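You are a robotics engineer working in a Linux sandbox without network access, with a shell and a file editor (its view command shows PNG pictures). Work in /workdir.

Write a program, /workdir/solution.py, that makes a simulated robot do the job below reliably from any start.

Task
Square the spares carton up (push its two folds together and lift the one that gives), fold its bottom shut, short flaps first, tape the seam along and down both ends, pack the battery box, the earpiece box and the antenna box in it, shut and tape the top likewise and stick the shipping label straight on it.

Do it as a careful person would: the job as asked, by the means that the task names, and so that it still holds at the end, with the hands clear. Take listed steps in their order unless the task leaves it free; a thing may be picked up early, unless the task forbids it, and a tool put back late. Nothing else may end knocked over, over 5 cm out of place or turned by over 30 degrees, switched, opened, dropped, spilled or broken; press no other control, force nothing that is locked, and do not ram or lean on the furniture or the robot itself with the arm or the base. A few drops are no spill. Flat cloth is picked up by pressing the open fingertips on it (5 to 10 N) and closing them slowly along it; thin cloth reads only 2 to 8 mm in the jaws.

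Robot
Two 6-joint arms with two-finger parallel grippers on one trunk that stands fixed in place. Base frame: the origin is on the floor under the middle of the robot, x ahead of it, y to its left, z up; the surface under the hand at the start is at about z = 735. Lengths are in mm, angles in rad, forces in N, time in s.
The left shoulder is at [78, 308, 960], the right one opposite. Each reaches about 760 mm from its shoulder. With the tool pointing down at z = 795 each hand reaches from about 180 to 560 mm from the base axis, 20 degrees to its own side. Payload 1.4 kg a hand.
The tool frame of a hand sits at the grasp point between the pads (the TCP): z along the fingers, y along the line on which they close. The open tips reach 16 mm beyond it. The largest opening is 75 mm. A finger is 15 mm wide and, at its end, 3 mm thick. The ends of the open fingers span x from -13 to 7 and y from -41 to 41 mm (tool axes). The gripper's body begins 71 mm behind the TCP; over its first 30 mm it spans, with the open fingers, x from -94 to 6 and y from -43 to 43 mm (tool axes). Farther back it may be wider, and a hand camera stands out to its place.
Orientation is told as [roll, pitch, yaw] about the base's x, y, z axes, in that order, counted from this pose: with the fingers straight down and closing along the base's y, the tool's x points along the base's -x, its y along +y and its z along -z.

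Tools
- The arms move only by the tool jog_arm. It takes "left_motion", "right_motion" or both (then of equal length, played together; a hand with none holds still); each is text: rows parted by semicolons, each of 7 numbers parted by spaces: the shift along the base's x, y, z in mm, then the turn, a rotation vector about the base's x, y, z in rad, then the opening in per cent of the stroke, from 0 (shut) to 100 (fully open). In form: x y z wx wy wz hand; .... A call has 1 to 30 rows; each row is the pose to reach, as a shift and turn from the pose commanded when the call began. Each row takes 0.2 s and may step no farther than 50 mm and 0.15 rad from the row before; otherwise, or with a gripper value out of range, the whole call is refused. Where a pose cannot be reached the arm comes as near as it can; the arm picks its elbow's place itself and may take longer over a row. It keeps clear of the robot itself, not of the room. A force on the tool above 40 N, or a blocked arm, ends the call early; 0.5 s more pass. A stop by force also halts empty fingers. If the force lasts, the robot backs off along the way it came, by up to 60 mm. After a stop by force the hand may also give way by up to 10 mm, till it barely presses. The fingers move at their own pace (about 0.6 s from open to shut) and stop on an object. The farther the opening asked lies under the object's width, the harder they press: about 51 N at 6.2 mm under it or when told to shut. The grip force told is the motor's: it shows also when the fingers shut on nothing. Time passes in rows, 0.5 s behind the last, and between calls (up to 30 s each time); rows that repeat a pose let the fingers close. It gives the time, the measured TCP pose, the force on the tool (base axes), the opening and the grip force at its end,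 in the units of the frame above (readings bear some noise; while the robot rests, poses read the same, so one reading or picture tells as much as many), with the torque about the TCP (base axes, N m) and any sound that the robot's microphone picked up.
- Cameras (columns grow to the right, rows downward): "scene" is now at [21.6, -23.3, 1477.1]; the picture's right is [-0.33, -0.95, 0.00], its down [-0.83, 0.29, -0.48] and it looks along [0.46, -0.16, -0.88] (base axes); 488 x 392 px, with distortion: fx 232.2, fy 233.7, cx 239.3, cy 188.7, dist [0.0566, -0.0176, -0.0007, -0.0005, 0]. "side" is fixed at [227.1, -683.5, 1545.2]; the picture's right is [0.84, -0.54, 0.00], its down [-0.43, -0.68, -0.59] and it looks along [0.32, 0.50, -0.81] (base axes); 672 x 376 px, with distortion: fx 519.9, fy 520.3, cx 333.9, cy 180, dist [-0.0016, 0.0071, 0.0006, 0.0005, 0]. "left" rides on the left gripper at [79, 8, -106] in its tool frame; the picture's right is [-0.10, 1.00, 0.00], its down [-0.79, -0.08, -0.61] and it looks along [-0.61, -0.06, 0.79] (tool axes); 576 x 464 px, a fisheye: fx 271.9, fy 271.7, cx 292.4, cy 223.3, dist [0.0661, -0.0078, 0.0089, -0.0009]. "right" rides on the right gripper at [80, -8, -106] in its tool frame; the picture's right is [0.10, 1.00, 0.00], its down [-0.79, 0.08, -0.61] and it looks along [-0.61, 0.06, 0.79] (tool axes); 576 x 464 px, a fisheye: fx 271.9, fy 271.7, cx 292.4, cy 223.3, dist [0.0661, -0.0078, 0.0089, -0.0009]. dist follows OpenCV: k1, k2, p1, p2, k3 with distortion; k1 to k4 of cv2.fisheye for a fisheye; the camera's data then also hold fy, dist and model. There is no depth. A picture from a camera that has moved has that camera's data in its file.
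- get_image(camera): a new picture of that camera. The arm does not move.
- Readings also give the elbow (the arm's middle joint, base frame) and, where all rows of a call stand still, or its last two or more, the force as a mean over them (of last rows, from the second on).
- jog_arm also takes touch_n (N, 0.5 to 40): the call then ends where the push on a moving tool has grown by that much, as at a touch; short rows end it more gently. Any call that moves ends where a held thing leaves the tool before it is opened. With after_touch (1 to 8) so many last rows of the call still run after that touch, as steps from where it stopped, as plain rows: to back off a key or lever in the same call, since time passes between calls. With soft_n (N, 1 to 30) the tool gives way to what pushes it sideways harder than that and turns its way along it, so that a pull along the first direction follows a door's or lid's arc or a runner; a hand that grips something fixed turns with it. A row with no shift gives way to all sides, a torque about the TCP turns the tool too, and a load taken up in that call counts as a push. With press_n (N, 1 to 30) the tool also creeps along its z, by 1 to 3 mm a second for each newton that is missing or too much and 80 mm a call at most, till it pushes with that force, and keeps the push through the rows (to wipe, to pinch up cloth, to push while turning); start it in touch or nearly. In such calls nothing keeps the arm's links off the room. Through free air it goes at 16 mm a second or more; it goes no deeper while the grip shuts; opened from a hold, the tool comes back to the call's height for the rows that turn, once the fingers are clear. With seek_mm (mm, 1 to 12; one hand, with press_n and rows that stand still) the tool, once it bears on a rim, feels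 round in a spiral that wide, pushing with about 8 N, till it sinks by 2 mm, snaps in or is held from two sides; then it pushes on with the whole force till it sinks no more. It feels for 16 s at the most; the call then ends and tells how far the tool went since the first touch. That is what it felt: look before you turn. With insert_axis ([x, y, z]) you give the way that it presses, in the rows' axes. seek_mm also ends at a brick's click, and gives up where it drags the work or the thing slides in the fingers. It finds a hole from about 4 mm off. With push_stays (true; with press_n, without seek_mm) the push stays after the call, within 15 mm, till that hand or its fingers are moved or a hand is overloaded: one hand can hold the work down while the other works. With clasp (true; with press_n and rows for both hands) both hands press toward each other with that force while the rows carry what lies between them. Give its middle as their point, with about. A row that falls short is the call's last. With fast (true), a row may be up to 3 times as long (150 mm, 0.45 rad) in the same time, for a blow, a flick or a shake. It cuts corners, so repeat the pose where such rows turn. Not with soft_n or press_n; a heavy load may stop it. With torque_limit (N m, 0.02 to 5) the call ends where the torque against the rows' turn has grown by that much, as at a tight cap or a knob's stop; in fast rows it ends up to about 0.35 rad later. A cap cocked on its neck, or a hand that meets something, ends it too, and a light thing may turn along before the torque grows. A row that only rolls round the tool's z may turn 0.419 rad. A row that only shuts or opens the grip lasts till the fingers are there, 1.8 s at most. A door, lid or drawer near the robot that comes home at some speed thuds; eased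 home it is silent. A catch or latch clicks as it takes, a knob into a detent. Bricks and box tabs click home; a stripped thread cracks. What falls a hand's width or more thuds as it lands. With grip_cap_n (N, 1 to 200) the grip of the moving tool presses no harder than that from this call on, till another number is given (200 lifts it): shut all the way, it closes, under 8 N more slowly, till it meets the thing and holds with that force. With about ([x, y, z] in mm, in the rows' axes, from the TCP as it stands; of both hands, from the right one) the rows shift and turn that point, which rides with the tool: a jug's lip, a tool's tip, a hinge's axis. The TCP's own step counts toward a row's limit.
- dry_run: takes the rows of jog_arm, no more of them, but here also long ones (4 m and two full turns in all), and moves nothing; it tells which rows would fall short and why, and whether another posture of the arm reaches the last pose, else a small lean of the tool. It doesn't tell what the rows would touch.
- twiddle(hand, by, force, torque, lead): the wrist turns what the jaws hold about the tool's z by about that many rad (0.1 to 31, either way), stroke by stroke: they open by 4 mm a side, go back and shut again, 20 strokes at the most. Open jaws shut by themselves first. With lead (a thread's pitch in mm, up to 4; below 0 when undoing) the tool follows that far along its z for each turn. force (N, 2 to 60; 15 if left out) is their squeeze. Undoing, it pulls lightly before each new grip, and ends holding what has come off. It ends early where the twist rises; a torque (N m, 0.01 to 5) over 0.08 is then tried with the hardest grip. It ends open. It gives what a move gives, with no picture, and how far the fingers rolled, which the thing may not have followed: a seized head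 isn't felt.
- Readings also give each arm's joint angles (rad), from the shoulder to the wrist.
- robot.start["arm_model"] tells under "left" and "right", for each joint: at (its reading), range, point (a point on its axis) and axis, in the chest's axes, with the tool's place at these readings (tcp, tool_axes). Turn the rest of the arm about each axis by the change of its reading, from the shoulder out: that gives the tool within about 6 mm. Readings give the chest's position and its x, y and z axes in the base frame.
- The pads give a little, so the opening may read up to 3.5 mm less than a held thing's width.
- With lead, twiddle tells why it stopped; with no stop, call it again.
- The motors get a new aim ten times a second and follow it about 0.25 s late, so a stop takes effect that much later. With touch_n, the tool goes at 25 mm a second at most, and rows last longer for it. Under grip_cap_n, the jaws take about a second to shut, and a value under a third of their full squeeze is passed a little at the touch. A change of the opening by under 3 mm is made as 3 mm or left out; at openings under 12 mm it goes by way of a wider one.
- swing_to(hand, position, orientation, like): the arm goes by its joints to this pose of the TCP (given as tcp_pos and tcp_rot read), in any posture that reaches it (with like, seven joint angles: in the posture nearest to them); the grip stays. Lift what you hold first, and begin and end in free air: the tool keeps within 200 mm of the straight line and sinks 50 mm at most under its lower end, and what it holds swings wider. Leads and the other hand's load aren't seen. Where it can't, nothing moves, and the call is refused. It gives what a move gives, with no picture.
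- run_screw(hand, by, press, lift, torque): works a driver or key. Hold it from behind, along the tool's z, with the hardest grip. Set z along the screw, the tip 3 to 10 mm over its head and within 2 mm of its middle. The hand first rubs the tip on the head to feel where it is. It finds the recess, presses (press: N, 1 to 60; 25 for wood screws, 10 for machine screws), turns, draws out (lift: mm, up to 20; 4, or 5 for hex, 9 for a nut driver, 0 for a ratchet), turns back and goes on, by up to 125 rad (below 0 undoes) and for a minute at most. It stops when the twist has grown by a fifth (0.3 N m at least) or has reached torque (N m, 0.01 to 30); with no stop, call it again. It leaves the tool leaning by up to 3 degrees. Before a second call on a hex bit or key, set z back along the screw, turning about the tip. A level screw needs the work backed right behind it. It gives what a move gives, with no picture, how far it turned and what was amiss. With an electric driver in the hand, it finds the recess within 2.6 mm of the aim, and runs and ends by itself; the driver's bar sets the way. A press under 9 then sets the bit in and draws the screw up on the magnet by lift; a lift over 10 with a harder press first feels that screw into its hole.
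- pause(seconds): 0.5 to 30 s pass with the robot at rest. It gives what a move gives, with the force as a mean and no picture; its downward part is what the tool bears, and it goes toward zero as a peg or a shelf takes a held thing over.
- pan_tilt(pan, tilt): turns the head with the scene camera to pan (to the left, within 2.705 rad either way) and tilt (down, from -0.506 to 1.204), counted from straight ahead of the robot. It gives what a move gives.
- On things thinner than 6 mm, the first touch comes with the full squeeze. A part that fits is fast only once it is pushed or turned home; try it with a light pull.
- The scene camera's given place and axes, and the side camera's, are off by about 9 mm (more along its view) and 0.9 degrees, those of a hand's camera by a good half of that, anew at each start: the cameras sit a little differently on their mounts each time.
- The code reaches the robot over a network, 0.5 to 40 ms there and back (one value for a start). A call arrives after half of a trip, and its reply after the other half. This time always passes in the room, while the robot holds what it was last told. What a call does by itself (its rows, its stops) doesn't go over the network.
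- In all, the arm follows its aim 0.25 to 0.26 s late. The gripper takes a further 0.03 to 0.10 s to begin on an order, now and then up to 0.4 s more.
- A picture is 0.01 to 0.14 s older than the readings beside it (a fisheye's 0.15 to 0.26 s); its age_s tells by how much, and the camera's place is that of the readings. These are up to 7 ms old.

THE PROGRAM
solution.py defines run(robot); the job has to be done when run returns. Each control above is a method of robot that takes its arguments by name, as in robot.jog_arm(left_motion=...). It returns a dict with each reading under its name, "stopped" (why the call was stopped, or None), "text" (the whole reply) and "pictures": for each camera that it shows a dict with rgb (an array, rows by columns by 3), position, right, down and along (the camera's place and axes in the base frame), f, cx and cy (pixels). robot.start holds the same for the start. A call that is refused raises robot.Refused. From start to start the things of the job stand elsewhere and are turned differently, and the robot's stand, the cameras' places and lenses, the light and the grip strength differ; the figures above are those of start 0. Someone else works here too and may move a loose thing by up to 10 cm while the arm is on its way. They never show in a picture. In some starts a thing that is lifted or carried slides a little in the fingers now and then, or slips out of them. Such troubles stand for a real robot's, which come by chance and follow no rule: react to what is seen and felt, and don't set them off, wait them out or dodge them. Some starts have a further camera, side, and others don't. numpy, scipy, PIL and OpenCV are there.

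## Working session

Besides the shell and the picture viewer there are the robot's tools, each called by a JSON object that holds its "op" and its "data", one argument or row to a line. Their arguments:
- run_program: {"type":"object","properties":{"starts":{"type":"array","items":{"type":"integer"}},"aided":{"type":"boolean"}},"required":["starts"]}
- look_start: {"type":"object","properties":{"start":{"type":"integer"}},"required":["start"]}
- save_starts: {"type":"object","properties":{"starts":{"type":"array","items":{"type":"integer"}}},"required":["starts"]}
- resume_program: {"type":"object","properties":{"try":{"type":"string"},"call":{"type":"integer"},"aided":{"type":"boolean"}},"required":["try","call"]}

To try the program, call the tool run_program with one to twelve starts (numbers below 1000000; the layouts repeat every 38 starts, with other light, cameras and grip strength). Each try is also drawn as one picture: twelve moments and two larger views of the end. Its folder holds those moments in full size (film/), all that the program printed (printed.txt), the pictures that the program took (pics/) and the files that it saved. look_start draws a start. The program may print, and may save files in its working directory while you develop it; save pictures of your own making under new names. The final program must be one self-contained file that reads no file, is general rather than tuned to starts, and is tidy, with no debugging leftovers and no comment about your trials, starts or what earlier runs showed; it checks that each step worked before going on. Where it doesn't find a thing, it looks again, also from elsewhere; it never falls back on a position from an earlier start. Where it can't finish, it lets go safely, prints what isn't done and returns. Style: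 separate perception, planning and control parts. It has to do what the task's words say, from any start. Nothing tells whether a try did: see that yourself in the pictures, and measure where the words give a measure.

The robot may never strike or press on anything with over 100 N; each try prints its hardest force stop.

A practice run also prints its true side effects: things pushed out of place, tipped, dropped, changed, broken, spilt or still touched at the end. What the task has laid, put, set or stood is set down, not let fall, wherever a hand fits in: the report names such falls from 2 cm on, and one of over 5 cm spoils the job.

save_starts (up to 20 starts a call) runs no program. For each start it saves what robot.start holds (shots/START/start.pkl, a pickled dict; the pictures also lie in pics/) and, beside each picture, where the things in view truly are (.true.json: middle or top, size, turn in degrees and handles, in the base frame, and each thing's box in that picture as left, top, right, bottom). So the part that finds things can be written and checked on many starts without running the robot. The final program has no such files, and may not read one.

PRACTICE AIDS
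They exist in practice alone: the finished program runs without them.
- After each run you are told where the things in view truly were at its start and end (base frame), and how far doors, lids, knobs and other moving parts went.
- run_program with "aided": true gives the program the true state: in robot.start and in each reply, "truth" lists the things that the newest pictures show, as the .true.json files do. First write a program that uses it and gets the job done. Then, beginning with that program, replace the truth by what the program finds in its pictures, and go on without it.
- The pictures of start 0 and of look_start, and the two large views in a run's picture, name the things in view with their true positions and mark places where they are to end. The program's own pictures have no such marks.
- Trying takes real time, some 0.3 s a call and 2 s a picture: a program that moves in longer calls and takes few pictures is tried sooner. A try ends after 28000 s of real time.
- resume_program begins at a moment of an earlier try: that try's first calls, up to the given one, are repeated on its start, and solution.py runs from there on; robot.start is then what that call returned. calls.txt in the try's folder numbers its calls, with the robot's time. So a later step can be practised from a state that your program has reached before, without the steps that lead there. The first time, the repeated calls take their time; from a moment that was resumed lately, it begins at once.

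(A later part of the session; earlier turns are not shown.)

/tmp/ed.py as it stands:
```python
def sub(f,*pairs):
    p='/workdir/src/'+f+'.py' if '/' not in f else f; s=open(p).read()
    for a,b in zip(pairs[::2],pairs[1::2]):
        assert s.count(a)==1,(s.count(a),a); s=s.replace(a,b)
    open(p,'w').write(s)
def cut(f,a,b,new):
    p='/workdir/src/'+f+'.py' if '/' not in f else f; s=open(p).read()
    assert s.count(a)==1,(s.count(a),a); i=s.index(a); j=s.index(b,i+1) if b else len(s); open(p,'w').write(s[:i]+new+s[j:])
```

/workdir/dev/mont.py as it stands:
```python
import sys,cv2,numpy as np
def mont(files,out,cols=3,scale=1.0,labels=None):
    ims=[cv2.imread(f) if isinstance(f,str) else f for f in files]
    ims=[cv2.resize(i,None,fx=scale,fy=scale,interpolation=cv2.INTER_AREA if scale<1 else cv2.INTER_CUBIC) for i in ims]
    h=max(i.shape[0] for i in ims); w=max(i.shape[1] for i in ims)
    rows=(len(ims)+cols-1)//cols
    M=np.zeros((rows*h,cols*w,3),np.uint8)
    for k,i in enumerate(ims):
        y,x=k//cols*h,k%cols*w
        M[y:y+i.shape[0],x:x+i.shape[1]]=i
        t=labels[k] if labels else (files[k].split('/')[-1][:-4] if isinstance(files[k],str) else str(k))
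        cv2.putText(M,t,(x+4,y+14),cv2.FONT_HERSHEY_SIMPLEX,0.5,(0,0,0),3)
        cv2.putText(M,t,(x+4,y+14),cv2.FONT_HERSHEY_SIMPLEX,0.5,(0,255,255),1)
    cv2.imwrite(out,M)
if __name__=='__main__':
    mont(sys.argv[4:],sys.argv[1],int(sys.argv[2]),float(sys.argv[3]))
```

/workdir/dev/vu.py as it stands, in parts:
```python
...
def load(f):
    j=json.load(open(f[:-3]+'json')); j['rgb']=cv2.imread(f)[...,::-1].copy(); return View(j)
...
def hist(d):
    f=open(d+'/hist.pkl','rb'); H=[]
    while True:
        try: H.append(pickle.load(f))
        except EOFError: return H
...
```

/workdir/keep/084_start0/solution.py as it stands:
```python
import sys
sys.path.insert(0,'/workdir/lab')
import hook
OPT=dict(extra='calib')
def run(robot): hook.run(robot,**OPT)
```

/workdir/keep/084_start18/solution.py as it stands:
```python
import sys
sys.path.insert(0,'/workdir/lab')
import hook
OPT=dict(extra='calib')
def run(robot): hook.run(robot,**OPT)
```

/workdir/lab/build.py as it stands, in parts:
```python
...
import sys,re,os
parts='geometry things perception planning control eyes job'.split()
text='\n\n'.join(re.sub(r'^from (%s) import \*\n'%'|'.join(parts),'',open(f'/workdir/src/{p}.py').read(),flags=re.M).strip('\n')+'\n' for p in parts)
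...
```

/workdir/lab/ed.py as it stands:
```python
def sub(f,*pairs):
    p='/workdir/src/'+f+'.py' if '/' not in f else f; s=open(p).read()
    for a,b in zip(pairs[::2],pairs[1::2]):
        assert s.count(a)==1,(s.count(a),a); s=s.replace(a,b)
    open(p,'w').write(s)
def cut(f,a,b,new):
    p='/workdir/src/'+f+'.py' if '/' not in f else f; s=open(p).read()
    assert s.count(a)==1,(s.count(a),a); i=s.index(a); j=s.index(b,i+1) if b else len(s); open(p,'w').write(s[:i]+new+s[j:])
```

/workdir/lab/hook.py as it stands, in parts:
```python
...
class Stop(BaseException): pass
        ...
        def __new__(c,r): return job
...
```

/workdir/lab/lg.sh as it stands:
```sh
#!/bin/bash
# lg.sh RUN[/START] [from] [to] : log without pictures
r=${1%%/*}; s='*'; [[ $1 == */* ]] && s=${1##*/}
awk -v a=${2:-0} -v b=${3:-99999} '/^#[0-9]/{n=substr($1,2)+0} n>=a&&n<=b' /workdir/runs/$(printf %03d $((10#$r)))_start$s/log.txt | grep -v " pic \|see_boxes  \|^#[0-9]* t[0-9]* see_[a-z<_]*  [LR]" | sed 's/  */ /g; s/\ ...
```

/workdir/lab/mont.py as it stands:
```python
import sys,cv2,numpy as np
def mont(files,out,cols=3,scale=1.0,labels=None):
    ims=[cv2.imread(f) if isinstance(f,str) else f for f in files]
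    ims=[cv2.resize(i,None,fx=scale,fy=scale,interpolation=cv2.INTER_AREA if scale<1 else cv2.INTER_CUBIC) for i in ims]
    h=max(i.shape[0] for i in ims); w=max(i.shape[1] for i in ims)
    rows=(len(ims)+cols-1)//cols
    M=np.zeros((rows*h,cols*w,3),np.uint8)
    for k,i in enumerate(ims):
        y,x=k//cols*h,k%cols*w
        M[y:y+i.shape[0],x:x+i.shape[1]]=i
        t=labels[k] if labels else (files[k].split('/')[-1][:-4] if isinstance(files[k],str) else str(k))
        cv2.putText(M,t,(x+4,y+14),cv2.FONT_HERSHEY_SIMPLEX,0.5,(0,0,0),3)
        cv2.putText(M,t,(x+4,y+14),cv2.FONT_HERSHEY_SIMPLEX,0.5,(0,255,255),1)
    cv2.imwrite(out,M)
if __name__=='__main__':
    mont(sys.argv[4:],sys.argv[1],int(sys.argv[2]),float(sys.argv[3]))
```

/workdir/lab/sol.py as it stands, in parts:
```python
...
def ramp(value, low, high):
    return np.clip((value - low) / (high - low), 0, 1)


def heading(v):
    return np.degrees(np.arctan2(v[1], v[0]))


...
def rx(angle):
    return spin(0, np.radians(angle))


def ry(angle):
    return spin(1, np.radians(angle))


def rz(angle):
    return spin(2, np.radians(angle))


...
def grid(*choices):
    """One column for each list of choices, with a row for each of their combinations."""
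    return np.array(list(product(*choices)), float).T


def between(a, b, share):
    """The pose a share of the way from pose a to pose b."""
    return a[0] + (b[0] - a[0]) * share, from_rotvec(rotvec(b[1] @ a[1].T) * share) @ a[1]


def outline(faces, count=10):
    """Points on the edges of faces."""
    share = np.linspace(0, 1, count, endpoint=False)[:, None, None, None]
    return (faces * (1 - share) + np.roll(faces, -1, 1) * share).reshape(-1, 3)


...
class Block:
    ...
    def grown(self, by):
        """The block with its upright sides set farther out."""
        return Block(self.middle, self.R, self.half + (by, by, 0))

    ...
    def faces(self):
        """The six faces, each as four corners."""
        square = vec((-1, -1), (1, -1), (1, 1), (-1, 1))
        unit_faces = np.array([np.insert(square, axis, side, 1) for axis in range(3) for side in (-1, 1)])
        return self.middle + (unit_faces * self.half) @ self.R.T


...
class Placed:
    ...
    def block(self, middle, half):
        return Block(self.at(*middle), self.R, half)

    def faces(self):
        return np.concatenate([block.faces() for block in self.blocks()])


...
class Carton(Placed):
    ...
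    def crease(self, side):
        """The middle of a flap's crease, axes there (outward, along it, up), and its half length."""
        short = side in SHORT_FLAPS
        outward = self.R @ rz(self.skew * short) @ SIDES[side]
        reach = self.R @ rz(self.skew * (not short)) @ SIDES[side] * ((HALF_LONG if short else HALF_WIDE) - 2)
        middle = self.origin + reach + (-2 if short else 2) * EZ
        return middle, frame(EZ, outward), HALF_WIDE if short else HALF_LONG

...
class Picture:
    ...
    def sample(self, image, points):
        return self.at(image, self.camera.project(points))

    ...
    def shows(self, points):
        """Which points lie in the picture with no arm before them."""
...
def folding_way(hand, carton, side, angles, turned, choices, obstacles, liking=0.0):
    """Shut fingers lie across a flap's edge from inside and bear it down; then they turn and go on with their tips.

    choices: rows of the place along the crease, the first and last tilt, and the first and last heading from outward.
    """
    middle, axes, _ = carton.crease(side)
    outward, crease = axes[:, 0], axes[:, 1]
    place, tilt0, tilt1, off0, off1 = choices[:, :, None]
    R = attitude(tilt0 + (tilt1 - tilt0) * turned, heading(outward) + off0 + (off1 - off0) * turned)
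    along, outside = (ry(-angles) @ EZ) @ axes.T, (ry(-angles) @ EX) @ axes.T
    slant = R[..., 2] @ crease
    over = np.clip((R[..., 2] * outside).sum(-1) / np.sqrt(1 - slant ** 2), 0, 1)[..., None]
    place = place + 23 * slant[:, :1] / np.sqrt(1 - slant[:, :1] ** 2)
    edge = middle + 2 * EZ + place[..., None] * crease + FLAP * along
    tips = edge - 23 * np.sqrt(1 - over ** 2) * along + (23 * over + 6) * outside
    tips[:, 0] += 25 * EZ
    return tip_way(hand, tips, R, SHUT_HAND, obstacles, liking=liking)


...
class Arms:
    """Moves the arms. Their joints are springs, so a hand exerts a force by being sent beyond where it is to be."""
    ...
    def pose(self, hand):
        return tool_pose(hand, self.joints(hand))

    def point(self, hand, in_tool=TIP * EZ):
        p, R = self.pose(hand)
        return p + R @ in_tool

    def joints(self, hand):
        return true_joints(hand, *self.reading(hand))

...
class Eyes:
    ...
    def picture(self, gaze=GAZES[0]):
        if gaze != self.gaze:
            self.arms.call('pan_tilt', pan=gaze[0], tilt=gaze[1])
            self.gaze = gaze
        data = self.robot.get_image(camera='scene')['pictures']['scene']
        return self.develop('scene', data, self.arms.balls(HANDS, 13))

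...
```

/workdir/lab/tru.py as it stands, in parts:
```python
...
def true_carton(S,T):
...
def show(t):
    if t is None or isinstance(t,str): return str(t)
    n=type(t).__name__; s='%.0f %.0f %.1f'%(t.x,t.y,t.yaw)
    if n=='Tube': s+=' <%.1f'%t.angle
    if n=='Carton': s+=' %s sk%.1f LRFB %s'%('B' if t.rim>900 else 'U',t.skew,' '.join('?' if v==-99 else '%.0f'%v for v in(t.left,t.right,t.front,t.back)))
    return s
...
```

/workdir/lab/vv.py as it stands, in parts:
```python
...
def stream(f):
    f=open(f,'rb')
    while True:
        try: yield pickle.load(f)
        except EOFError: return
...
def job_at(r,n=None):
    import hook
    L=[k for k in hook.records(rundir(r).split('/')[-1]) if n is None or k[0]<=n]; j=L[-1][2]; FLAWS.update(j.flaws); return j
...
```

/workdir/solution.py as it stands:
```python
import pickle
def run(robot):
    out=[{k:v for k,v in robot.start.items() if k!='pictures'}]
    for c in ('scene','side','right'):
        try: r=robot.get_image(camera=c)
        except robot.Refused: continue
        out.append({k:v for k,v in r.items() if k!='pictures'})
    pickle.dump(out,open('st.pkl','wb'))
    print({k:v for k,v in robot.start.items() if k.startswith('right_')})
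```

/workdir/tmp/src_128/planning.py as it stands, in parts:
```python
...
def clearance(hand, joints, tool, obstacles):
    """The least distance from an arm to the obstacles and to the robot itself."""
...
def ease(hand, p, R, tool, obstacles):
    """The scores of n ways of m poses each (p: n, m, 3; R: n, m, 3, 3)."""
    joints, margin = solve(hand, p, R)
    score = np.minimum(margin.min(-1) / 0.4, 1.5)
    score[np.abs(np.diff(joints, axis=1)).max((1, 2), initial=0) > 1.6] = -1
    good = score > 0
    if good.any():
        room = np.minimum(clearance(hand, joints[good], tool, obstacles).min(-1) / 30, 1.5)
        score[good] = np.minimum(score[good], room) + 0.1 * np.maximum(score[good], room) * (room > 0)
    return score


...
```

```bash
cd /workdir && export OMP_NUM_THREADS=1 PYTHONPATH=$PYTHONPATH:lab:tmp && cat lab/vv.py; grep -n "^FLAP\|^HALF_LONG\|^RIM_\|FLAP =" src/things.py; cat lab/flaps2.py | head -30
```

```text
"""viewing runs"""
import sys,glob,json,pickle,os,io
sys.path.insert(0,'/workdir/lab')
import sol as S
from sol import *
from tru import *
from mont import mont
np.set_printoptions(precision=1,suppress=True,linewidth=200)
def rundir(r):
    a,*b=str(r).split('/'); return glob.glob('/workdir/runs/%03d_start%s'%(int(a),b[0] if b else '*'))[0]
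def stream(f):
    f=open(f,'rb')
    while True:
        try: yield pickle.load(f)
        except EOFError: return
def eyes(r):
    d=rundir(r); out={}
    if os.path.exists(d+'/eye.pkl'):
        fs=sorted((f for f in glob.glob(d+'/pics/*.png') if '/000_' not in f),key=lambda f:int(f.split('/')[-1].split('_')[0]))
        L=list(stream(d+'/eye.pkl'))
        for e,f in zip(L[::-1],fs[::-1]): e['file']=f[:-3]; e['id']='%s:%d'%(r,e['n']); out[e['n']]=e
        out=dict(sorted(out.items()))
    return out
def data_of(e):
    f=e['file']; j=dict(e.get('data') or json.load(open(f+'json'))); FLAWS.update(e.get('flaws',{})); j['rgb']=cv2.imread(f+'png')[...,::-1].copy(); return j
def pic(e,mount='own'): return Picture(data_of(e),e['arms'],e['mount'] if isinstance(mount,str) else mount)
def tr(e,name): return true_thing(S,e['truth'],name)
def draw(P,things=(),scale=2,box=None,points=(),paint=None):
    im=P.rgb.astype(np.uint8)[...,::-1] if paint is None else np.dstack([(255*np.clip(paint,0,1)).astype(np.uint8)]*3)
    im=cv2.resize(im,None,fx=scale,fy=scale,interpolation=cv2.INTER_CUBIC)
    dot=lambda p,c,r=4:cv2.circle(im,tuple((((p+.5)*scale-.5)*4).round().astype(int).tolist()),r,c,-1,cv2.LINE_AA,2)
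    for t in things:
        if t is None or isinstance(t,str): continue
        F=t.faces(); (f,c,s),ac,ol=P.edges(F,7.); px=P.camera.project(F[f,c]*(1-s)+F[f,(c+1)%4]*s)
        for p,o in zip(px,ol): dot(p,(0,255,0) if o else (255,255,0))
    for p in points: dot(P.camera.project(np.array(p)),(255,0,255),6)
    if box is not None:
        if len(box)==2:
            c=P.camera.project(np.array(box[0])); r=box[1]; box=(c[0]-r,c[1]-r,c[0]+r,c[1]+r)
        x0,y0,x1,y1=[int(max(v,0)*scale) for v in box]; im=im[y0:y1,x0:x1]
    return im
def shot(i,cam='scene'):
    st=pickle.load(open(f'/workdir/shots/{i}/start.pkl','rb')); return st['pictures'][cam],st
if __name__=='__main__':
    E=eyes(sys.argv[1]); ns=[int(x) for x in sys.argv[4:]]
    mont([draw(pic(E[n]),[t for k,t in E[n]['things'].items()],float(sys.argv[3])) for n in ns],'/tmp/v.png',int(sys.argv[2]),1,['%d %s'%(n,E[n]['who']) for n in ns])
def arms_of(st):
    A=Arms.__new__(Arms); A.state=st; A.loads=dict.fromkeys(HANDS,Load()); return A.balls(HANDS,13)
def shot_truth(i,cam='scene'): return {t['name']:t for t in json.load(open(glob.glob(f'/workdir/shots/{i}/pics/*{cam}.true.json')[0]))['things']}
def job_at(r,n=None):
    import hook
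    L=[k for k in hook.records(rundir(r).split('/')[-1]) if n is None or k[0]<=n]; j=L[-1][2]; FLAWS.update(j.flaws); return j
def all_eyes(first=0):
    for d in sorted(glob.glob('/workdir/runs/*/eye.pkl')):
        r=d.split('/')[-2]
        if int(r[:3])>=first: yield from eyes('%d/%s'%(int(r[:3]),r.split('start')[1])).values()
_US={}
def upic(e):
    """picture with the camera's usual shade"""
    r=e['id'].split(':')[0]; k=(r,e['cam'])
    if k not in _US:
        L=[x for x in eyes(r).values() if x['cam']==e['cam']][:10]; _US[k]=np.median([pic(x).shade for x in L],0)
    return Picture(data_of(e),e['arms'],e['mount'],_US[k])
8:HALF_LONG, HALF_WIDE, FLAP = 123.5, 88.5, 85.0          # the carton's outside
9:RIM_BOTTOM_UP, RIM_UPRIGHT = 920.0, 836.0               # height of the upper flaps' creases
"""flaps2.py RUN...: hand's attitude at the overfold pause"""
from vv import *
for r in sys.argv[1:]:
  for d in sorted(glob.glob('/workdir/runs/%03d_start*'%int(r))):
    rr=r+'/'+d.split('start')[1]; j=job_at(rr); A=Arms.__new__(Arms); out=[]; Ks=[]
    for n,f,kw,st,who in stream(d+'/hist.pkl'):
        if f in('get_image','pan_tilt') or not st.get('truth'): continue
        K=true_carton(S,{x['name']:x for x in st['truth']})
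        if not isinstance(K,Carton): continue
        Ks.append(K)
        if f=='pause' and who.startswith('overfold_flap') and K.rim>900:
            A.state=st; side='left' if K.left>K.right else 'right'; m,R,_=K.crease(side); p,T=A.pose('right'); z=T[:,2]@R; nrm=R@ry(-getattr(K,side))@EX
            out.append('%s %d tilt %d off %d n%s tip%s s%d,%d'%(side[0],getattr(K,side),np.degrees(np.arccos(-z[2])),heading(z),(100*nrm@T).astype(int),((A.point('right')-m)@R).astype(int),(Ks[-3].origin-Ks[-8].origin)@R[:,0],(K.origin-Ks[-3].origin)@R[:,0]))
    print(rr,' | '.join(out))
```

```bash
cd /workdir && export OMP_NUM_THREADS=1 PYTHONPATH=$PYTHONPATH:lab:tmp && cat > lab/flaps3.py <<'E'
"""flaps3.py RUN...: tip's distance from the crease in the overfold"""
from vv import *
rows=[]
for r in sys.argv[1:]:
  for d in sorted(glob.glob('/workdir/runs/%03d_start*'%int(r))):
    rr=r+'/'+d.split('start')[1]
    try: j=job_at(rr)
    except Exception: continue
    A=Arms.__new__(Arms); Ks=[]
    for n,f,kw,st,who in stream(d+'/hist.pkl'):
        if f in('get_image','pan_tilt') or not st.get('truth'): continue
        K=true_carton(S,{x['name']:x for x in st['truth']})
        if not isinstance(K,Carton): continue
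        if 'flap' not in who: Ks=[]
        Ks.append((K,st))
        if f=='pause' and who.startswith('overfold_flap') and len(Ks)>3:
            side='left' if K.left>K.right else 'right'; o=[]
            for k,s in (Ks[-3],Ks[-2],Ks[-1]):
                A.state=s; m,R,_=k.crease(side); t=(A.point('right')-m)@R
                o+=[getattr(k,side),np.hypot(t[0],t[2]),t[2],(k.origin-Ks[0][0].origin)@R[:,0]]
            z=A.pose('right')[1][:,2]@R
            rows.append((('B' if K.rim>900 else 'U')+side[0],rr,n,round(np.degrees(np.arccos(-z[2]))),round(heading(z)),round(t[1]),np.array(o)))
for key in ('Br','Bl','Ur','Ul'):
    L=sorted((x for x in rows if x[0]==key),key=lambda x:-x[-1][9])
    if not L: continue
    M=np.array([x[-1] for x in L])
    print(key,len(L),'angle r z slide x3: mean',M.mean(0).round().astype(int),'sd',M.std(0).round().astype(int))
    for x in L[:8 if key=='Br' else 3]: print('   ',*x[1:-1],x[-1].round().astype(int))
E
python3 lab/flaps3.py 103 104 106 109 113 116 130
python3 - <<'E'
from vv import *
j=job_at('130/3021'); A=Arms.__new__(Arms)
for r in ('131','132'):
    L=pickle.load(open(f'runs/{r}_start3021/st.pkl','rb')); A.state=L[0]; T={x['name']:x for s in L for x in s.get('truth',[])}
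    K=true_carton(S,T); print(show(K))
    if r=='131':
        m,R,_=K.crease('right'); print((A.point('right')-m)@R)
E
W=170 lab/lg.sh 130/3021 158 172
```

```text
Br 71 angle r z slide x3: mean [ 90  59   4   1 146  79 -64   7 146  80 -64   8] sd [3 2 3 3 3 5 2 7 3 5 2 7]
    106/34 213 27 19 2 [ 84  57   7   2 138  91 -66  23 138  91 -66  23]
    106/5 164 27 18 3 [ 88  60   6   1 140  89 -66  18 140  89 -66  18]
    103/28 154 27 17 5 [ 97  57  -3   2 142  89 -68  23 142  89 -67  23]
    104/34 213 27 19 3 [ 84  57   7   0 142  87 -66  17 142  87 -67  17]
    106/34 221 27 18 1 [ 95  64  -5   3 143  87 -67  17 142  87 -67  18]
    109/38 177 27 17 2 [ 96  54  -1   0 145  87 -68  19 145  87 -68  19]
    104/28 153 27 18 5 [ 91  59   5   4 143  86 -67  17 143  86 -66  17]
    106/8 164 27 7 0 [ 89  60   7   0 144  85 -65  13 144  85 -66  13]
Bl 83 angle r z slide x3: mean [ 91  60   3  -4 147  76 -62   0 147  77 -62   0] sd [4 4 4 5 2 3 2 3 2 4 2 4]
    103/29 159 28 -20 -22 [ 92  64   4  -4 145  87 -65   8 145  88 -65   8]
    104/15 196 28 -20 -25 [ 87  62   6  -4 139  86 -63  11 139  86 -63  11]
    113/142 172 28 -20 -23 [ 92  63   5  -3 146  81 -64   5 144  83 -64   7]
Ur 84 angle r z slide x3: mean [ 92  61   2  -1 145  73 -58   0 145  73 -58   0] sd [5 3 4 4 6 5 7 3 6 5 7 3]
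    103/31 1012 27 10 0 [ 94  62   3   1 150  83 -70   1 150  84 -70   2]
    104/31 583 27 5 3 [ 93  62   5  -1 149  84 -69  -1 149  83 -68  -1]
    106/31 419 27 7 0 [ 93  63   3  -1 150  82 -69  -1 150  83 -69  -1]
Ul 100 angle r z slide x3: mean [ 93  62   1   0 147  76 -62   0 147  76 -62   0] sd [4 3 5 2 3 2 3 2 3 2 3 2]
    113/130 415 27 -21 -15 [101  66  -4   2 150  81 -67   2 150  81 -67   2]
    113/142 429 27 -21 -14 [ 99  67  -3   2 148  81 -66   2 148  81 -66   2]
    116/153 465 27 -11 -17 [ 99  67  -5   3 149  81 -67   3 149  81 -67   4]
461 -173 -57.0 B sk-0.1 LRFB ? 126 0 1
[-79.2  -2.5 -70.7]
480 -193 -58.0 B sk-2.5 LRFB ? 0 0 1
 SEE carton 438 -134 -56.2 B sk-2.6 LRFB 0 1 0 1 | true 435 -134 -57.0 B sk-1.0 LRFB 0 0 0 ?
== 4 fold the bottom shut @159 t288 cpu35 real268
 SEE carton 438 -134 -56.2 B sk-2.6 LRFB 0 2 0 2 | true 435 -134 -57.0 B sk-1.0 LRFB 0 0 0 ?
#161 t293 fold_short_flap R[512 -235 1040] F[6 2 3] | 436 -134 -57.0 B sk-1.0 LRFB 0 0 0 1
#162 t298 fold_short_flap R[464 -168 949] F[0 -3 5] | 438 -134 -57.0 B sk-1.0 LRFB -0 80 0 1
#163 t300 fold_short_flap R[473 -170 955] F[3 2 2] | 438 -134 -57.0 B sk-1.0 LRFB -0 78 0 1
#164 t300 overfold_flap R[472 -167 951] F[-1 -1 2] | 438 -134 -57.0 B sk-1.0 LRFB -0 81 0 1
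#165 t301 overfold_flap R[473 -166 940] F[-1 0 3] | 438 -134 -57.0 B sk-1.0 LRFB -0 91 0 1
#166 t304 overfold_flap R[479 -188 868] F[3 4 3] | 441 -140 -57.0 B sk-1.1 LRFB ? 146 0 1
#167 t314 overfold_flap pause 
#168 t318 fold_short_flap R[483 -192 991] F[3 6 0] | 452 -152 -58.0 B sk-2.1 LRFB -1 88 0 1
== 4 fold the bottom shut @168 t318 cpu37 real290
 SEE carton 454 -152 -56.7 B sk-3.4 LRFB -0 92 1 2 | true 450 -150 -58.0 B sk-2.1 LRFB -1 88 0 ?
#171 t328 fold_short_flap R[402 -21 1032] F[2 1 1] | 452 -152 -58.0 B sk-2.1 LRFB -1 88 0 1
#172 t332 fold_short_flap R[438 -96 946] F[0 2 7] | 453 -152 -58.0 B sk-2.2 LRFB 73 116 0 1
```

```bash
cd /workdir && sed -n 1,330p src/perception.py
```

```text
from things import *

# ======================================================================================================================
# Perception
# ======================================================================================================================


def first_hits(start, rays, faces):
    """For each ray, the number of the first face that it meets (-1 for none) and how far away that is."""
    normals = unit(np.cross(faces[:, 1] - faces[:, 0], faces[:, 3] - faces[:, 0]))
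    slope = rays @ normals.T
    ranges = ((faces[:, 0] - start) * normals).sum(-1) / np.where(np.abs(slope) < 1e-9, 1e-9, slope)
    inward = np.cross(normals[:, None], np.roll(faces, -1, 1) - faces)
    margins = np.einsum('rk,fek->rfe', rays, inward) * ranges[..., None] + ((start - faces) * inward).sum(-1)
    ranges = np.where((margins >= 0).all(-1) & (ranges > 0), ranges, np.inf)
    return np.where(np.isfinite(ranges.min(1)), ranges.argmin(1), -1), ranges.min(1)


def marked(faces, marks):
    """The points on faces' edges that marks stand for: each a face, a corner and a share of the way to the next."""
    face, corner, share = marks
    return faces[face, corner] * (1 - share) + faces[face, (corner + 1) % 4] * share


class Camera:
    """Maps between the pixels of one picture and the base frame."""

    def __init__(self, data, mount=None):
        u, _, vt = np.linalg.svd(np.column_stack([data['right'], data['down'], data['along']]))
        shift, turn = mount or (ZERO, np.eye(3))
        self.position, self.R = vec(*data['position']) + u @ vt @ shift, u @ vt @ turn
        self.focus, self.centre = vec(data['f'], data.get('fy', data['f'])), vec(data['cx'], data['cy'])
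        self.k = vec(*data.get('dist', [0] * 5))
        self.fisheye = data.get('model') == 'fisheye'

    def project(self, points):
        seen, k = (points - self.position) @ self.R, self.k
        if self.fisheye:
            r = norm(seen[..., :2]) + 1e-9
            angle = np.minimum(np.arctan2(r, seen[..., 2]), 1.7)
            plane = seen[..., :2] * (angle * np.polyval([*k[3::-1], 1], angle ** 2) / r)[..., None]
        else:
            x, y = np.moveaxis(seen[..., :2] / np.maximum(seen[..., 2:], 1e-3), -1, 0)
            r2 = np.minimum(x * x + y * y, 3.5)
            gain = np.polyval([k[4], k[1], k[0], 1], r2)
            plane = np.stack([x * gain + 2 * k[2] * x * y + k[3] * (r2 + 2 * x * x),
                              y * gain + 2 * k[3] * x * y + k[2] * (r2 + 2 * y * y)], -1)
        return plane * self.focus + self.centre

    def onto(self, points, z):
        """Where the rays through these points meet the level plane at z."""
        rays = points - self.position
        return self.position + rays * ((z - self.position[2]) / np.minimum(rays[..., 2], -1e-3))[..., None]


class Picture:
    """A picture with its camera, the arms that hide parts of it, and its colours as they differ from the table's."""

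    def __init__(self, data, arms, mount=None, usual_shade=None):
        self.data, self.camera, self.arms = data, Camera(data, mount), arms
        self.rgb = np.asarray(data['rgb'], np.float32)
        logs = np.log(cv2.GaussianBlur(self.rgb, (0, 0), 0.6) + 4)
        shades = np.dstack([logs[..., 0] - logs[..., 1], logs[..., 1] - logs[..., 2], logs[..., 1]])
        self.shade = self.table_shade(shades)
        if usual_shade is not None and norm((self.shade - usual_shade)[:2]) > 0.06:
            self.shade = usual_shade
        self.red, self.yellow, self.light = np.moveaxis(shades - self.shade, -1, 0)
        self.brown = 3.25 * self.red + 4.05 * self.yellow

    def table_shade(self, shades):
        """The table is the warmer one of the bright colours in the middle of the work."""
        points = grid(range(330, 660, 8), range(-640, 170, 8), [TABLE]).T
        seen = self.sample(shades, points[self.shows(points)])
        if len(seen) < 50:
            seen = shades.reshape(-1, 3)
        bright = seen[seen[:, 2] >= np.percentile(seen[:, 2], 92) - 0.15]
        return np.median(bright[bright[:, 1] >= np.percentile(bright[:, 1], 35)], 0).astype(np.float32)

    def paint(self, colour, shade=0.0):
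        """For each pixel, how much it has of this colour, from 0 to 1."""
        red, yellow, light, brown = self.red, self.yellow, self.light + shade, self.brown
        return {
            'brown': lambda: ramp(brown - 0.8 * np.clip(light, -0.3, 0.2), 0.45, 0.95) * ramp(red, 0, 0.05),
            'tape': lambda: ramp(brown, 1.9, 2.6) * ramp(red, 0.15, 0.22),
            'white': lambda: ramp(-brown, 0.3, 0.7) * ramp(light, -0.5, -0.25),
            'dark': lambda: ramp(-light, 0.6, 1.0),
            'table': lambda: ramp(light, -0.5, -0.25),
            'platform': lambda: ramp(-yellow, 0.1, 0.25) * ramp(-light, 0.3, 0.6),
            'gun': lambda: ramp(red, 0.19, 0.27),
            'battery box': lambda: ramp(-yellow, 0.35, 0.55) * ramp(-red, 0.2, 0.35) * ramp(light, -1.6, -1.2),
            'earpiece box': lambda: ramp(-red, 0.17, 0.3) * ramp(yellow, -0.2, -0.05),
            'antenna box': lambda: (ramp(yellow, 0.25, 0.45) * ramp(yellow - 2.5 * red, 0.05, 0.2)
                                    * ramp(red, -0.1, -0.03)),
            'pale': lambda: ramp(-yellow, 0.04, 0.11) * ramp(light, -0.7, -0.4),
        }[colour]().astype(np.float32)

    def at(self, image, pixels):
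        flat = pixels.reshape(-1, 2).astype(np.float32)
        rows = np.resize(flat, (len(flat) // 1000 + 1, 1000, 2))
        values = cv2.remap(image, rows, None, cv2.INTER_LINEAR, borderMode=cv2.BORDER_REPLICATE)
        return values.reshape(-1, *image.shape[2:])[:len(flat)].reshape(pixels.shape[:-1] + image.shape[2:])

    def sample(self, image, points):
        return self.at(image, self.camera.project(points))

    def spans(self, points, lengths):
        """The pixels that lengths cover at these points."""
        seen = (points - self.camera.position) @ self.camera.R
        return lengths * self.camera.focus[0] / np.maximum(norm(seen) if self.camera.fisheye else seen[..., 2], lengths)

    def spread(self, paint, thing, width):
        """The paint, smeared over a width at a thing's place."""
        return cv2.dilate(paint, np.ones((1 + int(self.spans(thing.origin, width)),) * 2))

    def shows(self, points):
        """Which points lie in the picture with no arm before them."""
        pixels = self.camera.project(points)
        framed = ((pixels > 2) & (pixels < vec(*self.rgb.shape[1::-1]) - 3)).all(-1)
        rays, to_balls = points - self.camera.position, self.arms.middles - self.camera.position
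        ranges = norm(rays)[..., None]
        along = np.clip((rays / ranges) @ to_balls.T, 0, ranges)
        squares = (to_balls ** 2).sum(-1) - 2 * along * ((rays / ranges) @ to_balls.T) + along ** 2
        return framed & (squares > self.arms.radii ** 2).all(-1)

    def locate(self, thing, evidence, reach, yaws, table=None, cell=4.0):
        """The place within reach, and on the table, where the thing covers the most evidence; also that a cell."""
        z = thing.faces()[..., 2].mean()
        shadows = [self.camera.onto(replace(thing, yaw=yaw).faces(), z)[..., :2] for yaw in yaws]
        low, high = np.min(shadows, (0, 1, 2)) - cell, np.max(shadows, (0, 1, 2)) + cell
        steps, size = int(reach / cell), np.ceil((high - low) / cell).astype(int)
        xs, ys = (low[i] + cell * np.arange(-steps, size[i] + steps) for i in (0, 1))
        cells = np.stack(np.broadcast_arrays(xs[None], ys[:, None], z), -1)
        plan = (self.sample(evidence, cells) * self.shows(cells)).astype(np.float32)
        shifts = cell * np.dstack(np.meshgrid(*[np.arange(-steps, steps + 1)] * 2, [0]))
        allowed = True if table is None else table.inside(thing.origin + shifts) > 0
        best = -np.inf, thing, 0.0
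        for yaw, shadow in zip(yaws, shadows):
            mask = np.zeros(size[::-1], np.uint8)
            for face in shadow:
                cv2.fillConvexPoly(mask, np.round((face - low) / cell * 8).astype(np.int32), 1, shift=3)
            scores = np.where(allowed, cv2.matchTemplate(plan, mask.astype(np.float32), cv2.TM_CCORR), -1e9)
            row, column = np.unravel_index(scores.argmax(), scores.shape)
            if scores.max() > best[0]:
                x, y = vec(thing.x, thing.y) + shifts[row, column, :2]
                best = scores.max(), replace(thing, x=x, y=y, yaw=yaw), scores.max() / mask.sum()
        return best[1:]

    def edges(self, faces, spacing):
        """Marks on the faces' edges, where these can be seen.

        Also the direction across each edge in the picture, outward on the outline, and which ones are on the outline.
        """
        sides = np.roll(faces, -1, 1) - faces
        counts = np.maximum(norm(sides) / spacing, 1).astype(int)
        marks = np.array([(f, c, (i + 0.5) / n) for (f, c), n in np.ndenumerate(counts) for i in range(n)])
        face, corner, share = marks[:, 0].astype(int), marks[:, 1].astype(int), marks[:, 2:]
        points, start = faces[face, corner] + share * sides[face, corner], self.camera.position
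        rays, ranges = unit(points - start), norm(points - start)
        aside = unit(np.cross(rays, sides[face, corner]) + 1e-9) * 2.5 / self.camera.focus[0]
        one, other = (first_hits(start, unit(rays + sign * aside), faces)[0] for sign in (1, -1))
        normals = unit(np.cross(sides[:, 0], sides[:, 1]))
        outside = (one < 0) != (other < 0)
        folded = (one >= 0) & (other >= 0) & (np.abs((normals[one] * normals[other]).sum(-1)) < 0.9)
        keep = (outside | folded) & (first_hits(start, rays, faces)[1] > ranges - 8) & self.shows(points)
        pixels = self.camera.project(points)
        across = self.camera.project(points + aside * (ranges * np.where(one < 0, 1, -1))[:, None]) - pixels
        along = unit(self.camera.project(points + 0.01 * sides[face, corner]) - pixels + 1e-9)
        across = unit(across - along * (across * along).sum(-1, keepdims=True) + 1e-9)
        return (face[keep], corner[keep], share[keep]), across[keep], outside[keep]

    def snap(self, pixels, across, outside, paint, reach):
        """How far across from each pixel the best edge lies, and how clear it is, from 0 to 1."""
        offsets = np.arange(-reach - 2, reach + 2.1, 0.5)
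        along = across[:, ::-1] * vec(1, -1)
        probes = pixels[:, None] + offsets[:, None] * across[:, None]
        colours = np.mean([self.at(self.rgb, probes + k * along[:, None]) for k in (-1, 0, 1)], 0)
        steps = norm(colours[:, 2:] - colours[:, :-2])[:, 2:-2] / (colours.mean((1, 2))[:, None] + 30)
        painted = self.at(paint, probes)
        falls = np.where(outside[:, None], ramp(painted[:, 1:-7] - painted[:, 7:-1], 0.1, 0.5), 0.6)
        peaks = (steps[:, 1:-1] >= steps[:, :-2]) & (steps[:, 1:-1] >= steps[:, 2:])
        clear = ramp(steps[:, 1:-1], 0.03, 0.12) * falls * peaks
        offsets = offsets[4:-4]
        best = (clear * np.sqrt(steps[:, 1:-1]) * np.exp(-(offsets / reach) ** 2)).argmax(1)
        rows = np.arange(len(best))
        before, peak, after = (steps[rows, best + k] for k in (0, 1, 2))
        lopsided = np.clip((after - before) / (2 * peak - before - after + 1e-9), -1, 1)
        return offsets[best] + 0.25 * lopsided, clear[rows, best]

    def silhouette(self, faces):
        """The pixels that faces cover where no arm hides them."""
        mask, balls = np.zeros(self.light.shape, np.uint8), self.arms
        for face in self.camera.project(faces):
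            cv2.fillConvexPoly(mask, np.round(face * 8).astype(np.int32), 1, shift=3)
        for pixel, radius in zip(self.camera.project(balls.middles), self.spans(balls.middles, balls.radii)):
            cv2.circle(mask, np.clip(pixel, -9999, 9999).astype(int).tolist(), int(radius), 0, -1)
        return mask

    def likeness(self, thing, paint, fitted=False):
        """How well the picture bears a thing out, by paint and edges. Once it is fitted, all its edges must show."""
        faces = thing.faces()
        marks, across, outside = self.edges(faces, 7.0)
        if not len(across):
            return 0.0
        clear = self.snap(self.camera.project(marked(faces, marks)), across, outside, paint, 1.0)[1]
        merits = 10 * (clear - 0.6) if fitted else 3 * (clear - 0.25)
        return ((paint - 0.5) * self.silhouette(faces)).sum() + merits.sum()

    def refine(self, thing, paint, spreads, reaches=(4, 3, 2, 1.5), spacing=7.0, expected=None):
        """Fits the named fields of a thing to the edges in the picture; each may stray by about its spread.

        Gives the thing, and how many points of its outline show and which share of these lies on an edge.
        """
        names, spread = list(spreads), vec(*spreads.values())
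        values, first = (vec(*(getattr(one, name) for name in names)) for one in (thing, expected or thing))

        def varied(v):
            return replace(thing, **dict(zip(names, v.tolist())))

        def pixels_of(v):
            return self.camera.project(marked(varied(v).faces(), marks))

        for reach in reaches:
            marks, across, outside = self.edges(varied(values).faces(), spacing)
            if outside.sum() < 4:
                return thing, 0, 0.0
            pixels = pixels_of(values)
            offsets, clear = self.snap(pixels, across, outside, paint, reach)
            slopes = np.column_stack([((pixels_of(values + step) - pixels) * across).sum(-1) / step.sum()
                                      for step in np.diag(0.02 * spread)])
            change = np.zeros(len(names))
            for _ in range(5):
                weights = clear / (1 + ((offsets - slopes @ change) / (0.3 * reach)) ** 2)
                change = np.linalg.solve((slopes.T * weights) @ slopes + np.diag(spread ** -2),
                                         (slopes.T * weights) @ offsets + (first - values) / spread ** 2)
            values = values + change
        on_edge = (np.abs(offsets - slopes @ change) < 1) & (clear > 0.3)
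        return varied(values), outside.sum(), on_edge[outside].mean()


@dataclass(frozen=True)
class Seeming:
    """Faces as they seem to lie to a camera that sits off its told pose, which is at the origin."""
    shape: np.ndarray
    origin: np.ndarray
    x: float = 0.0
    y: float = 0.0
    z: float = 0.0
    roll: float = 0.0
    pitch: float = 0.0
    yaw: float = 0.0

    @property
    def turn(self):
        return rz(self.yaw) @ ry(self.pitch) @ rx(self.roll)

    def faces(self):
        return self.origin + (self.shape - self.origin + vec(self.x, self.y, self.z)) @ self.turn.T


def find_mount(picture):
    """How the head camera really sits, as a shift and a turn in its own axes; None if the platform doesn't show."""
    camera, paint = picture.camera, picture.paint('platform')
    told = Seeming(sheet(vec(153, -396, 910), 792 * EY, -221 * EX)[None], camera.position)
    deck, _ = picture.locate(told, paint - 0.5, 48, (-2, -1, 0, 1, 2))
    spreads = dict(x=9, y=9, z=11, roll=0.9, pitch=0.9, yaw=0.9)
    deck, shown, fitting = picture.refine(deck, paint, spreads, (6, 5, 4, 3, 2, 1.5), 5.0, told)
    if shown < 100 or fitting < 0.55:
        return None
    return -camera.R.T @ vec(deck.x, deck.y, deck.z), camera.R.T @ deck.turn.T @ camera.R


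def carried(data, read, true):
    """A hand camera's data, for the hand's true pose in place of the one that was read."""
    turn = true[1] @ read[1].T
    axes = {axis: turn @ data[axis] for axis in ('right', 'down', 'along')}
    return {**data, **axes, 'position': true[0] + turn @ (data['position'] - read[0])}


def trace_flat(picture, flat):
    """Points of the flat carton's outline, the pixels where they show and the way across it there; or None.

    The camera may be turned far from its told pose.
    """
    camera, brown, best = picture.camera, picture.paint('brown'), ZERO
    (block,), told = flat.blocks(), Seeming(flat.faces(), camera.position)
    for step, width in ((2.5, 12), (0.8, 5)):
        angles = best + grid(*[np.arange(-6, 7) * step] * 3).T
        turns = np.swapaxes(rz(angles[:, 2]) @ ry(angles[:, 1]) @ rx(angles[:, 0]), 1, 2)
        inner, outer = (camera.position + (outline(block.grown(by).faces()[5:], 24) - camera.position) @ turns
                        for by in (-width, width))
        falls = (picture.sample(brown, inner) - picture.sample(brown, outer)) * picture.shows(outer)
        best = angles[falls.sum(1).argmax()]
    spreads = dict(x=15, y=15, z=15, roll=4, pitch=4, yaw=4)
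    seen, shown, fitting = picture.refine(replace(told, roll=best[0], pitch=best[1], yaw=best[2]), brown, spreads,
                                          (14, 10, 8, 6, 4, 3, 2), 6.0)
    if shown < 100 or fitting < 0.45:
        return None
    marks, across, outside = picture.edges(seen.faces(), 6.0)
    pixels = camera.project(marked(seen.faces(), marks))
    offsets, clear = picture.snap(pixels, across, outside, brown, 3)
    kept = outside & (clear > 0.5)
    return marked(told.shape, marks)[kept], (pixels + offsets[:, None] * across)[kept], across[kept]


def find_fingertip(pictures, expected):
    """The pixel of a finger's apex: the finger is dark in all pictures, and what lies behind it is not."""
    offsets = np.dstack(np.meshgrid(*[np.arange(-32, 32, 0.25)] * 2))
    patches = [picture.at(picture.rgb.max(-1), expected + offsets) for picture in pictures]
    patch = np.percentile(patches, 70, 0)
    dark = (patch < np.percentile(patch, (3, 70)).mean()).astype(np.uint8)
    parts = cv2.connectedComponents(cv2.morphologyEx(dark, cv2.MORPH_OPEN, np.ones((9, 9))))[1]
    finger = offsets[parts == 1 + np.bincount(parts[-1], minlength=2)[1:].argmax()]
    top = finger[finger[:, 1] < finger[:, 1].min(initial=32) + 4]
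    return expected + top.mean(0) if len(top) and np.ptp(top[:, 0]) < 12 else None


def fit_arm(hand, views, flat):
    """An arm's flaw and its camera's mount, from views (picture, tool pose as read) of the flat carton; or None."""
    traces = [(picture.data, read, trace) for picture, read in views if (trace := trace_flat(picture, flat))]
    first, (p, R) = views[0]
    apexes = p + vec((5, -39.5, 15.5), (5, 39.5, 15.5)) @ R.T
    tips = [find_fingertip([picture for picture, _ in views], pixel) for pixel in first.camera.project(apexes)]
    spreads = np.r_[np.radians((2, 2, 3, 5, 4, 5)), [8] * 3, 3.2, 3.2, 5.5, np.radians([0.35] * 3)]

    def named(values):
        angles, shift, place, turn = np.split(values * spreads, (6, 9, 12))
        return Flaw(angles, shift), (place, from_rotvec(turn))

    def misses(values):
        flaw, mount = named(values)
```

```bash
cd /workdir && export OMP_NUM_THREADS=1 PYTHONPATH=$PYTHONPATH:lab:tmp && python3 - <<'E'
from ed import *
sub('geometry','''def between(a, b, share):''','''def piecemeal(function, rows, size):
    """A function of many rows, worked out for so many at a time to spare memory."""
    return np.concatenate([function(rows[i:i + size]) for i in range(0, len(rows), size)])


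def between(a, b, share):''')
sub('planning','''        room = np.minimum(clearance(hand, joints[good], tool, obstacles).min(-1) / 30, 1.5)
''','''        gaps = piecemeal(lambda ways: clearance(hand, ways, tool, obstacles), joints[good], 1 + 600 // p.shape[1])
        room = np.minimum(gaps.min(-1) / 30, 1.5)
''')
sub('perception','''    for step, width in ((2.5, 12), (0.8, 5)):
        angles = best + grid(*[np.arange(-6, 7) * step] * 3).T
        turns = np.swapaxes(rz(angles[:, 2]) @ ry(angles[:, 1]) @ rx(angles[:, 0]), 1, 2)
        inner, outer = (camera.position + (outline(block.grown(by).faces()[5:], 24) - camera.position) @ turns
                        for by in (-width, width))
        falls = (picture.sample(brown, inner) - picture.sample(brown, outer)) * picture.shows(outer)
        best = angles[falls.sum(1).argmax()]
''','''
    def fall(width, angles):
        turns = np.swapaxes(rz(angles[:, 2]) @ ry(angles[:, 1]) @ rx(angles[:, 0]), 1, 2)
        inner, outer = (camera.position + (outline(block.grown(by).faces()[5:], 24) - camera.position) @ turns
                        for by in (-width, width))
        return ((picture.sample(brown, inner) - picture.sample(brown, outer)) * picture.shows(outer)).sum(1)

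    for step, margin in ((2.5, 12), (0.8, 5)):
        choices = best + grid(*[np.arange(-6, 7) * step] * 3).T
        best = choices[piecemeal(partial(fall, margin), choices, 300).argmax()]
''')
E
python3 lab/build.py; python3 tmp/mem.py; grep -n "folding_way" src/*.py; awk '/^def long_folding_way/,/^def splaying_way/' src/planning.py
```

```text
3076 lines; 0 long
unused globals: []
[95, 93]
aims [112, 96] 0.1s
trace [122, 115] 0.2s
layout [148, 126] 4.6s
src/job.py:388:            way = short_folding_way(carton, standing[0], self.arms.around('right', 'carton'))
src/job.py:457:        way = workable(long_folding_way(self.carton, side, self.arms.around('left', 'carton')), 'fold a long flap')
src/planning.py:358:def folding_way(hand, carton, side, angles, turned, choices, obstacles, liking=0.0):
src/planning.py:377:def short_folding_way(carton, side, obstacles):
src/planning.py:380:    return folding_way('right', carton, side, SHORT_FOLD, np.interp(SHORT_FOLD, (67, 76, 110), (0, 0.66, 1)),
src/planning.py:385:def long_folding_way(carton, side, obstacles):
src/planning.py:392:    return folding_way('left', carton, side, LONG_FOLD, ramp(LONG_FOLD, 50, 90), choices, obstacles + parts)
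src/planning.py:695:        yield short_folding_way(replace(carton, right=85, yaw=carton.yaw + 3), 'left', self.obstacles).score + 0.2
src/planning.py:696:        yield short_folding_way(carton, 'right', self.obstacles).score + 0.15
src/planning.py:709:        yield from (long_folding_way(carton, side, self.obstacles).score + 0.15 for side in LONG_FLAPS)
def long_folding_way(carton, side, obstacles):
    choices = grid((-85, -65, -45, -25), (66, 70, 74, 78), (30, 40, 50), (30, 40, 50, 60), (0, 0.5, 1))
    steep = np.tan(np.radians(choices[1])) * sin(choices[3]) > np.tan(np.radians(58))
    place, tilt0, tilt1, off, kept = choices[:, steep]
    sign = -SIDES[side][1]
    parts = [carton.body().sunk(14)] + ([carton.flap('front')] if side == 'back' else [])
    choices = np.array([sign * place, tilt0, tilt1, sign * (90 - off), sign * (90 - off * kept)])
    return folding_way('left', carton, side, LONG_FOLD, ramp(LONG_FOLD, 50, 90), choices, obstacles + parts)


def splaying_way(carton, side, obstacles):
```

```bash
cd /workdir && export OMP_NUM_THREADS=1 PYTHONPATH=$PYTHONPATH:lab:tmp && python3 - <<'E'
from ed import *
sub('planning','''    tips = edge - 23 * np.sqrt(1 - over ** 2) * along + (23 * over + 6) * outside
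''','''    spare = 11 * ramp(angles, 95, 143)[:, None]          # the carton may slide away under a deep fold
    tips = edge - (23 * np.sqrt(1 - over ** 2) + spare) * along + (23 * over + 6) * outside
''')
E
python3 lab/build.py dev
```

```text
3077 lines; 0 long
unused globals: []
```

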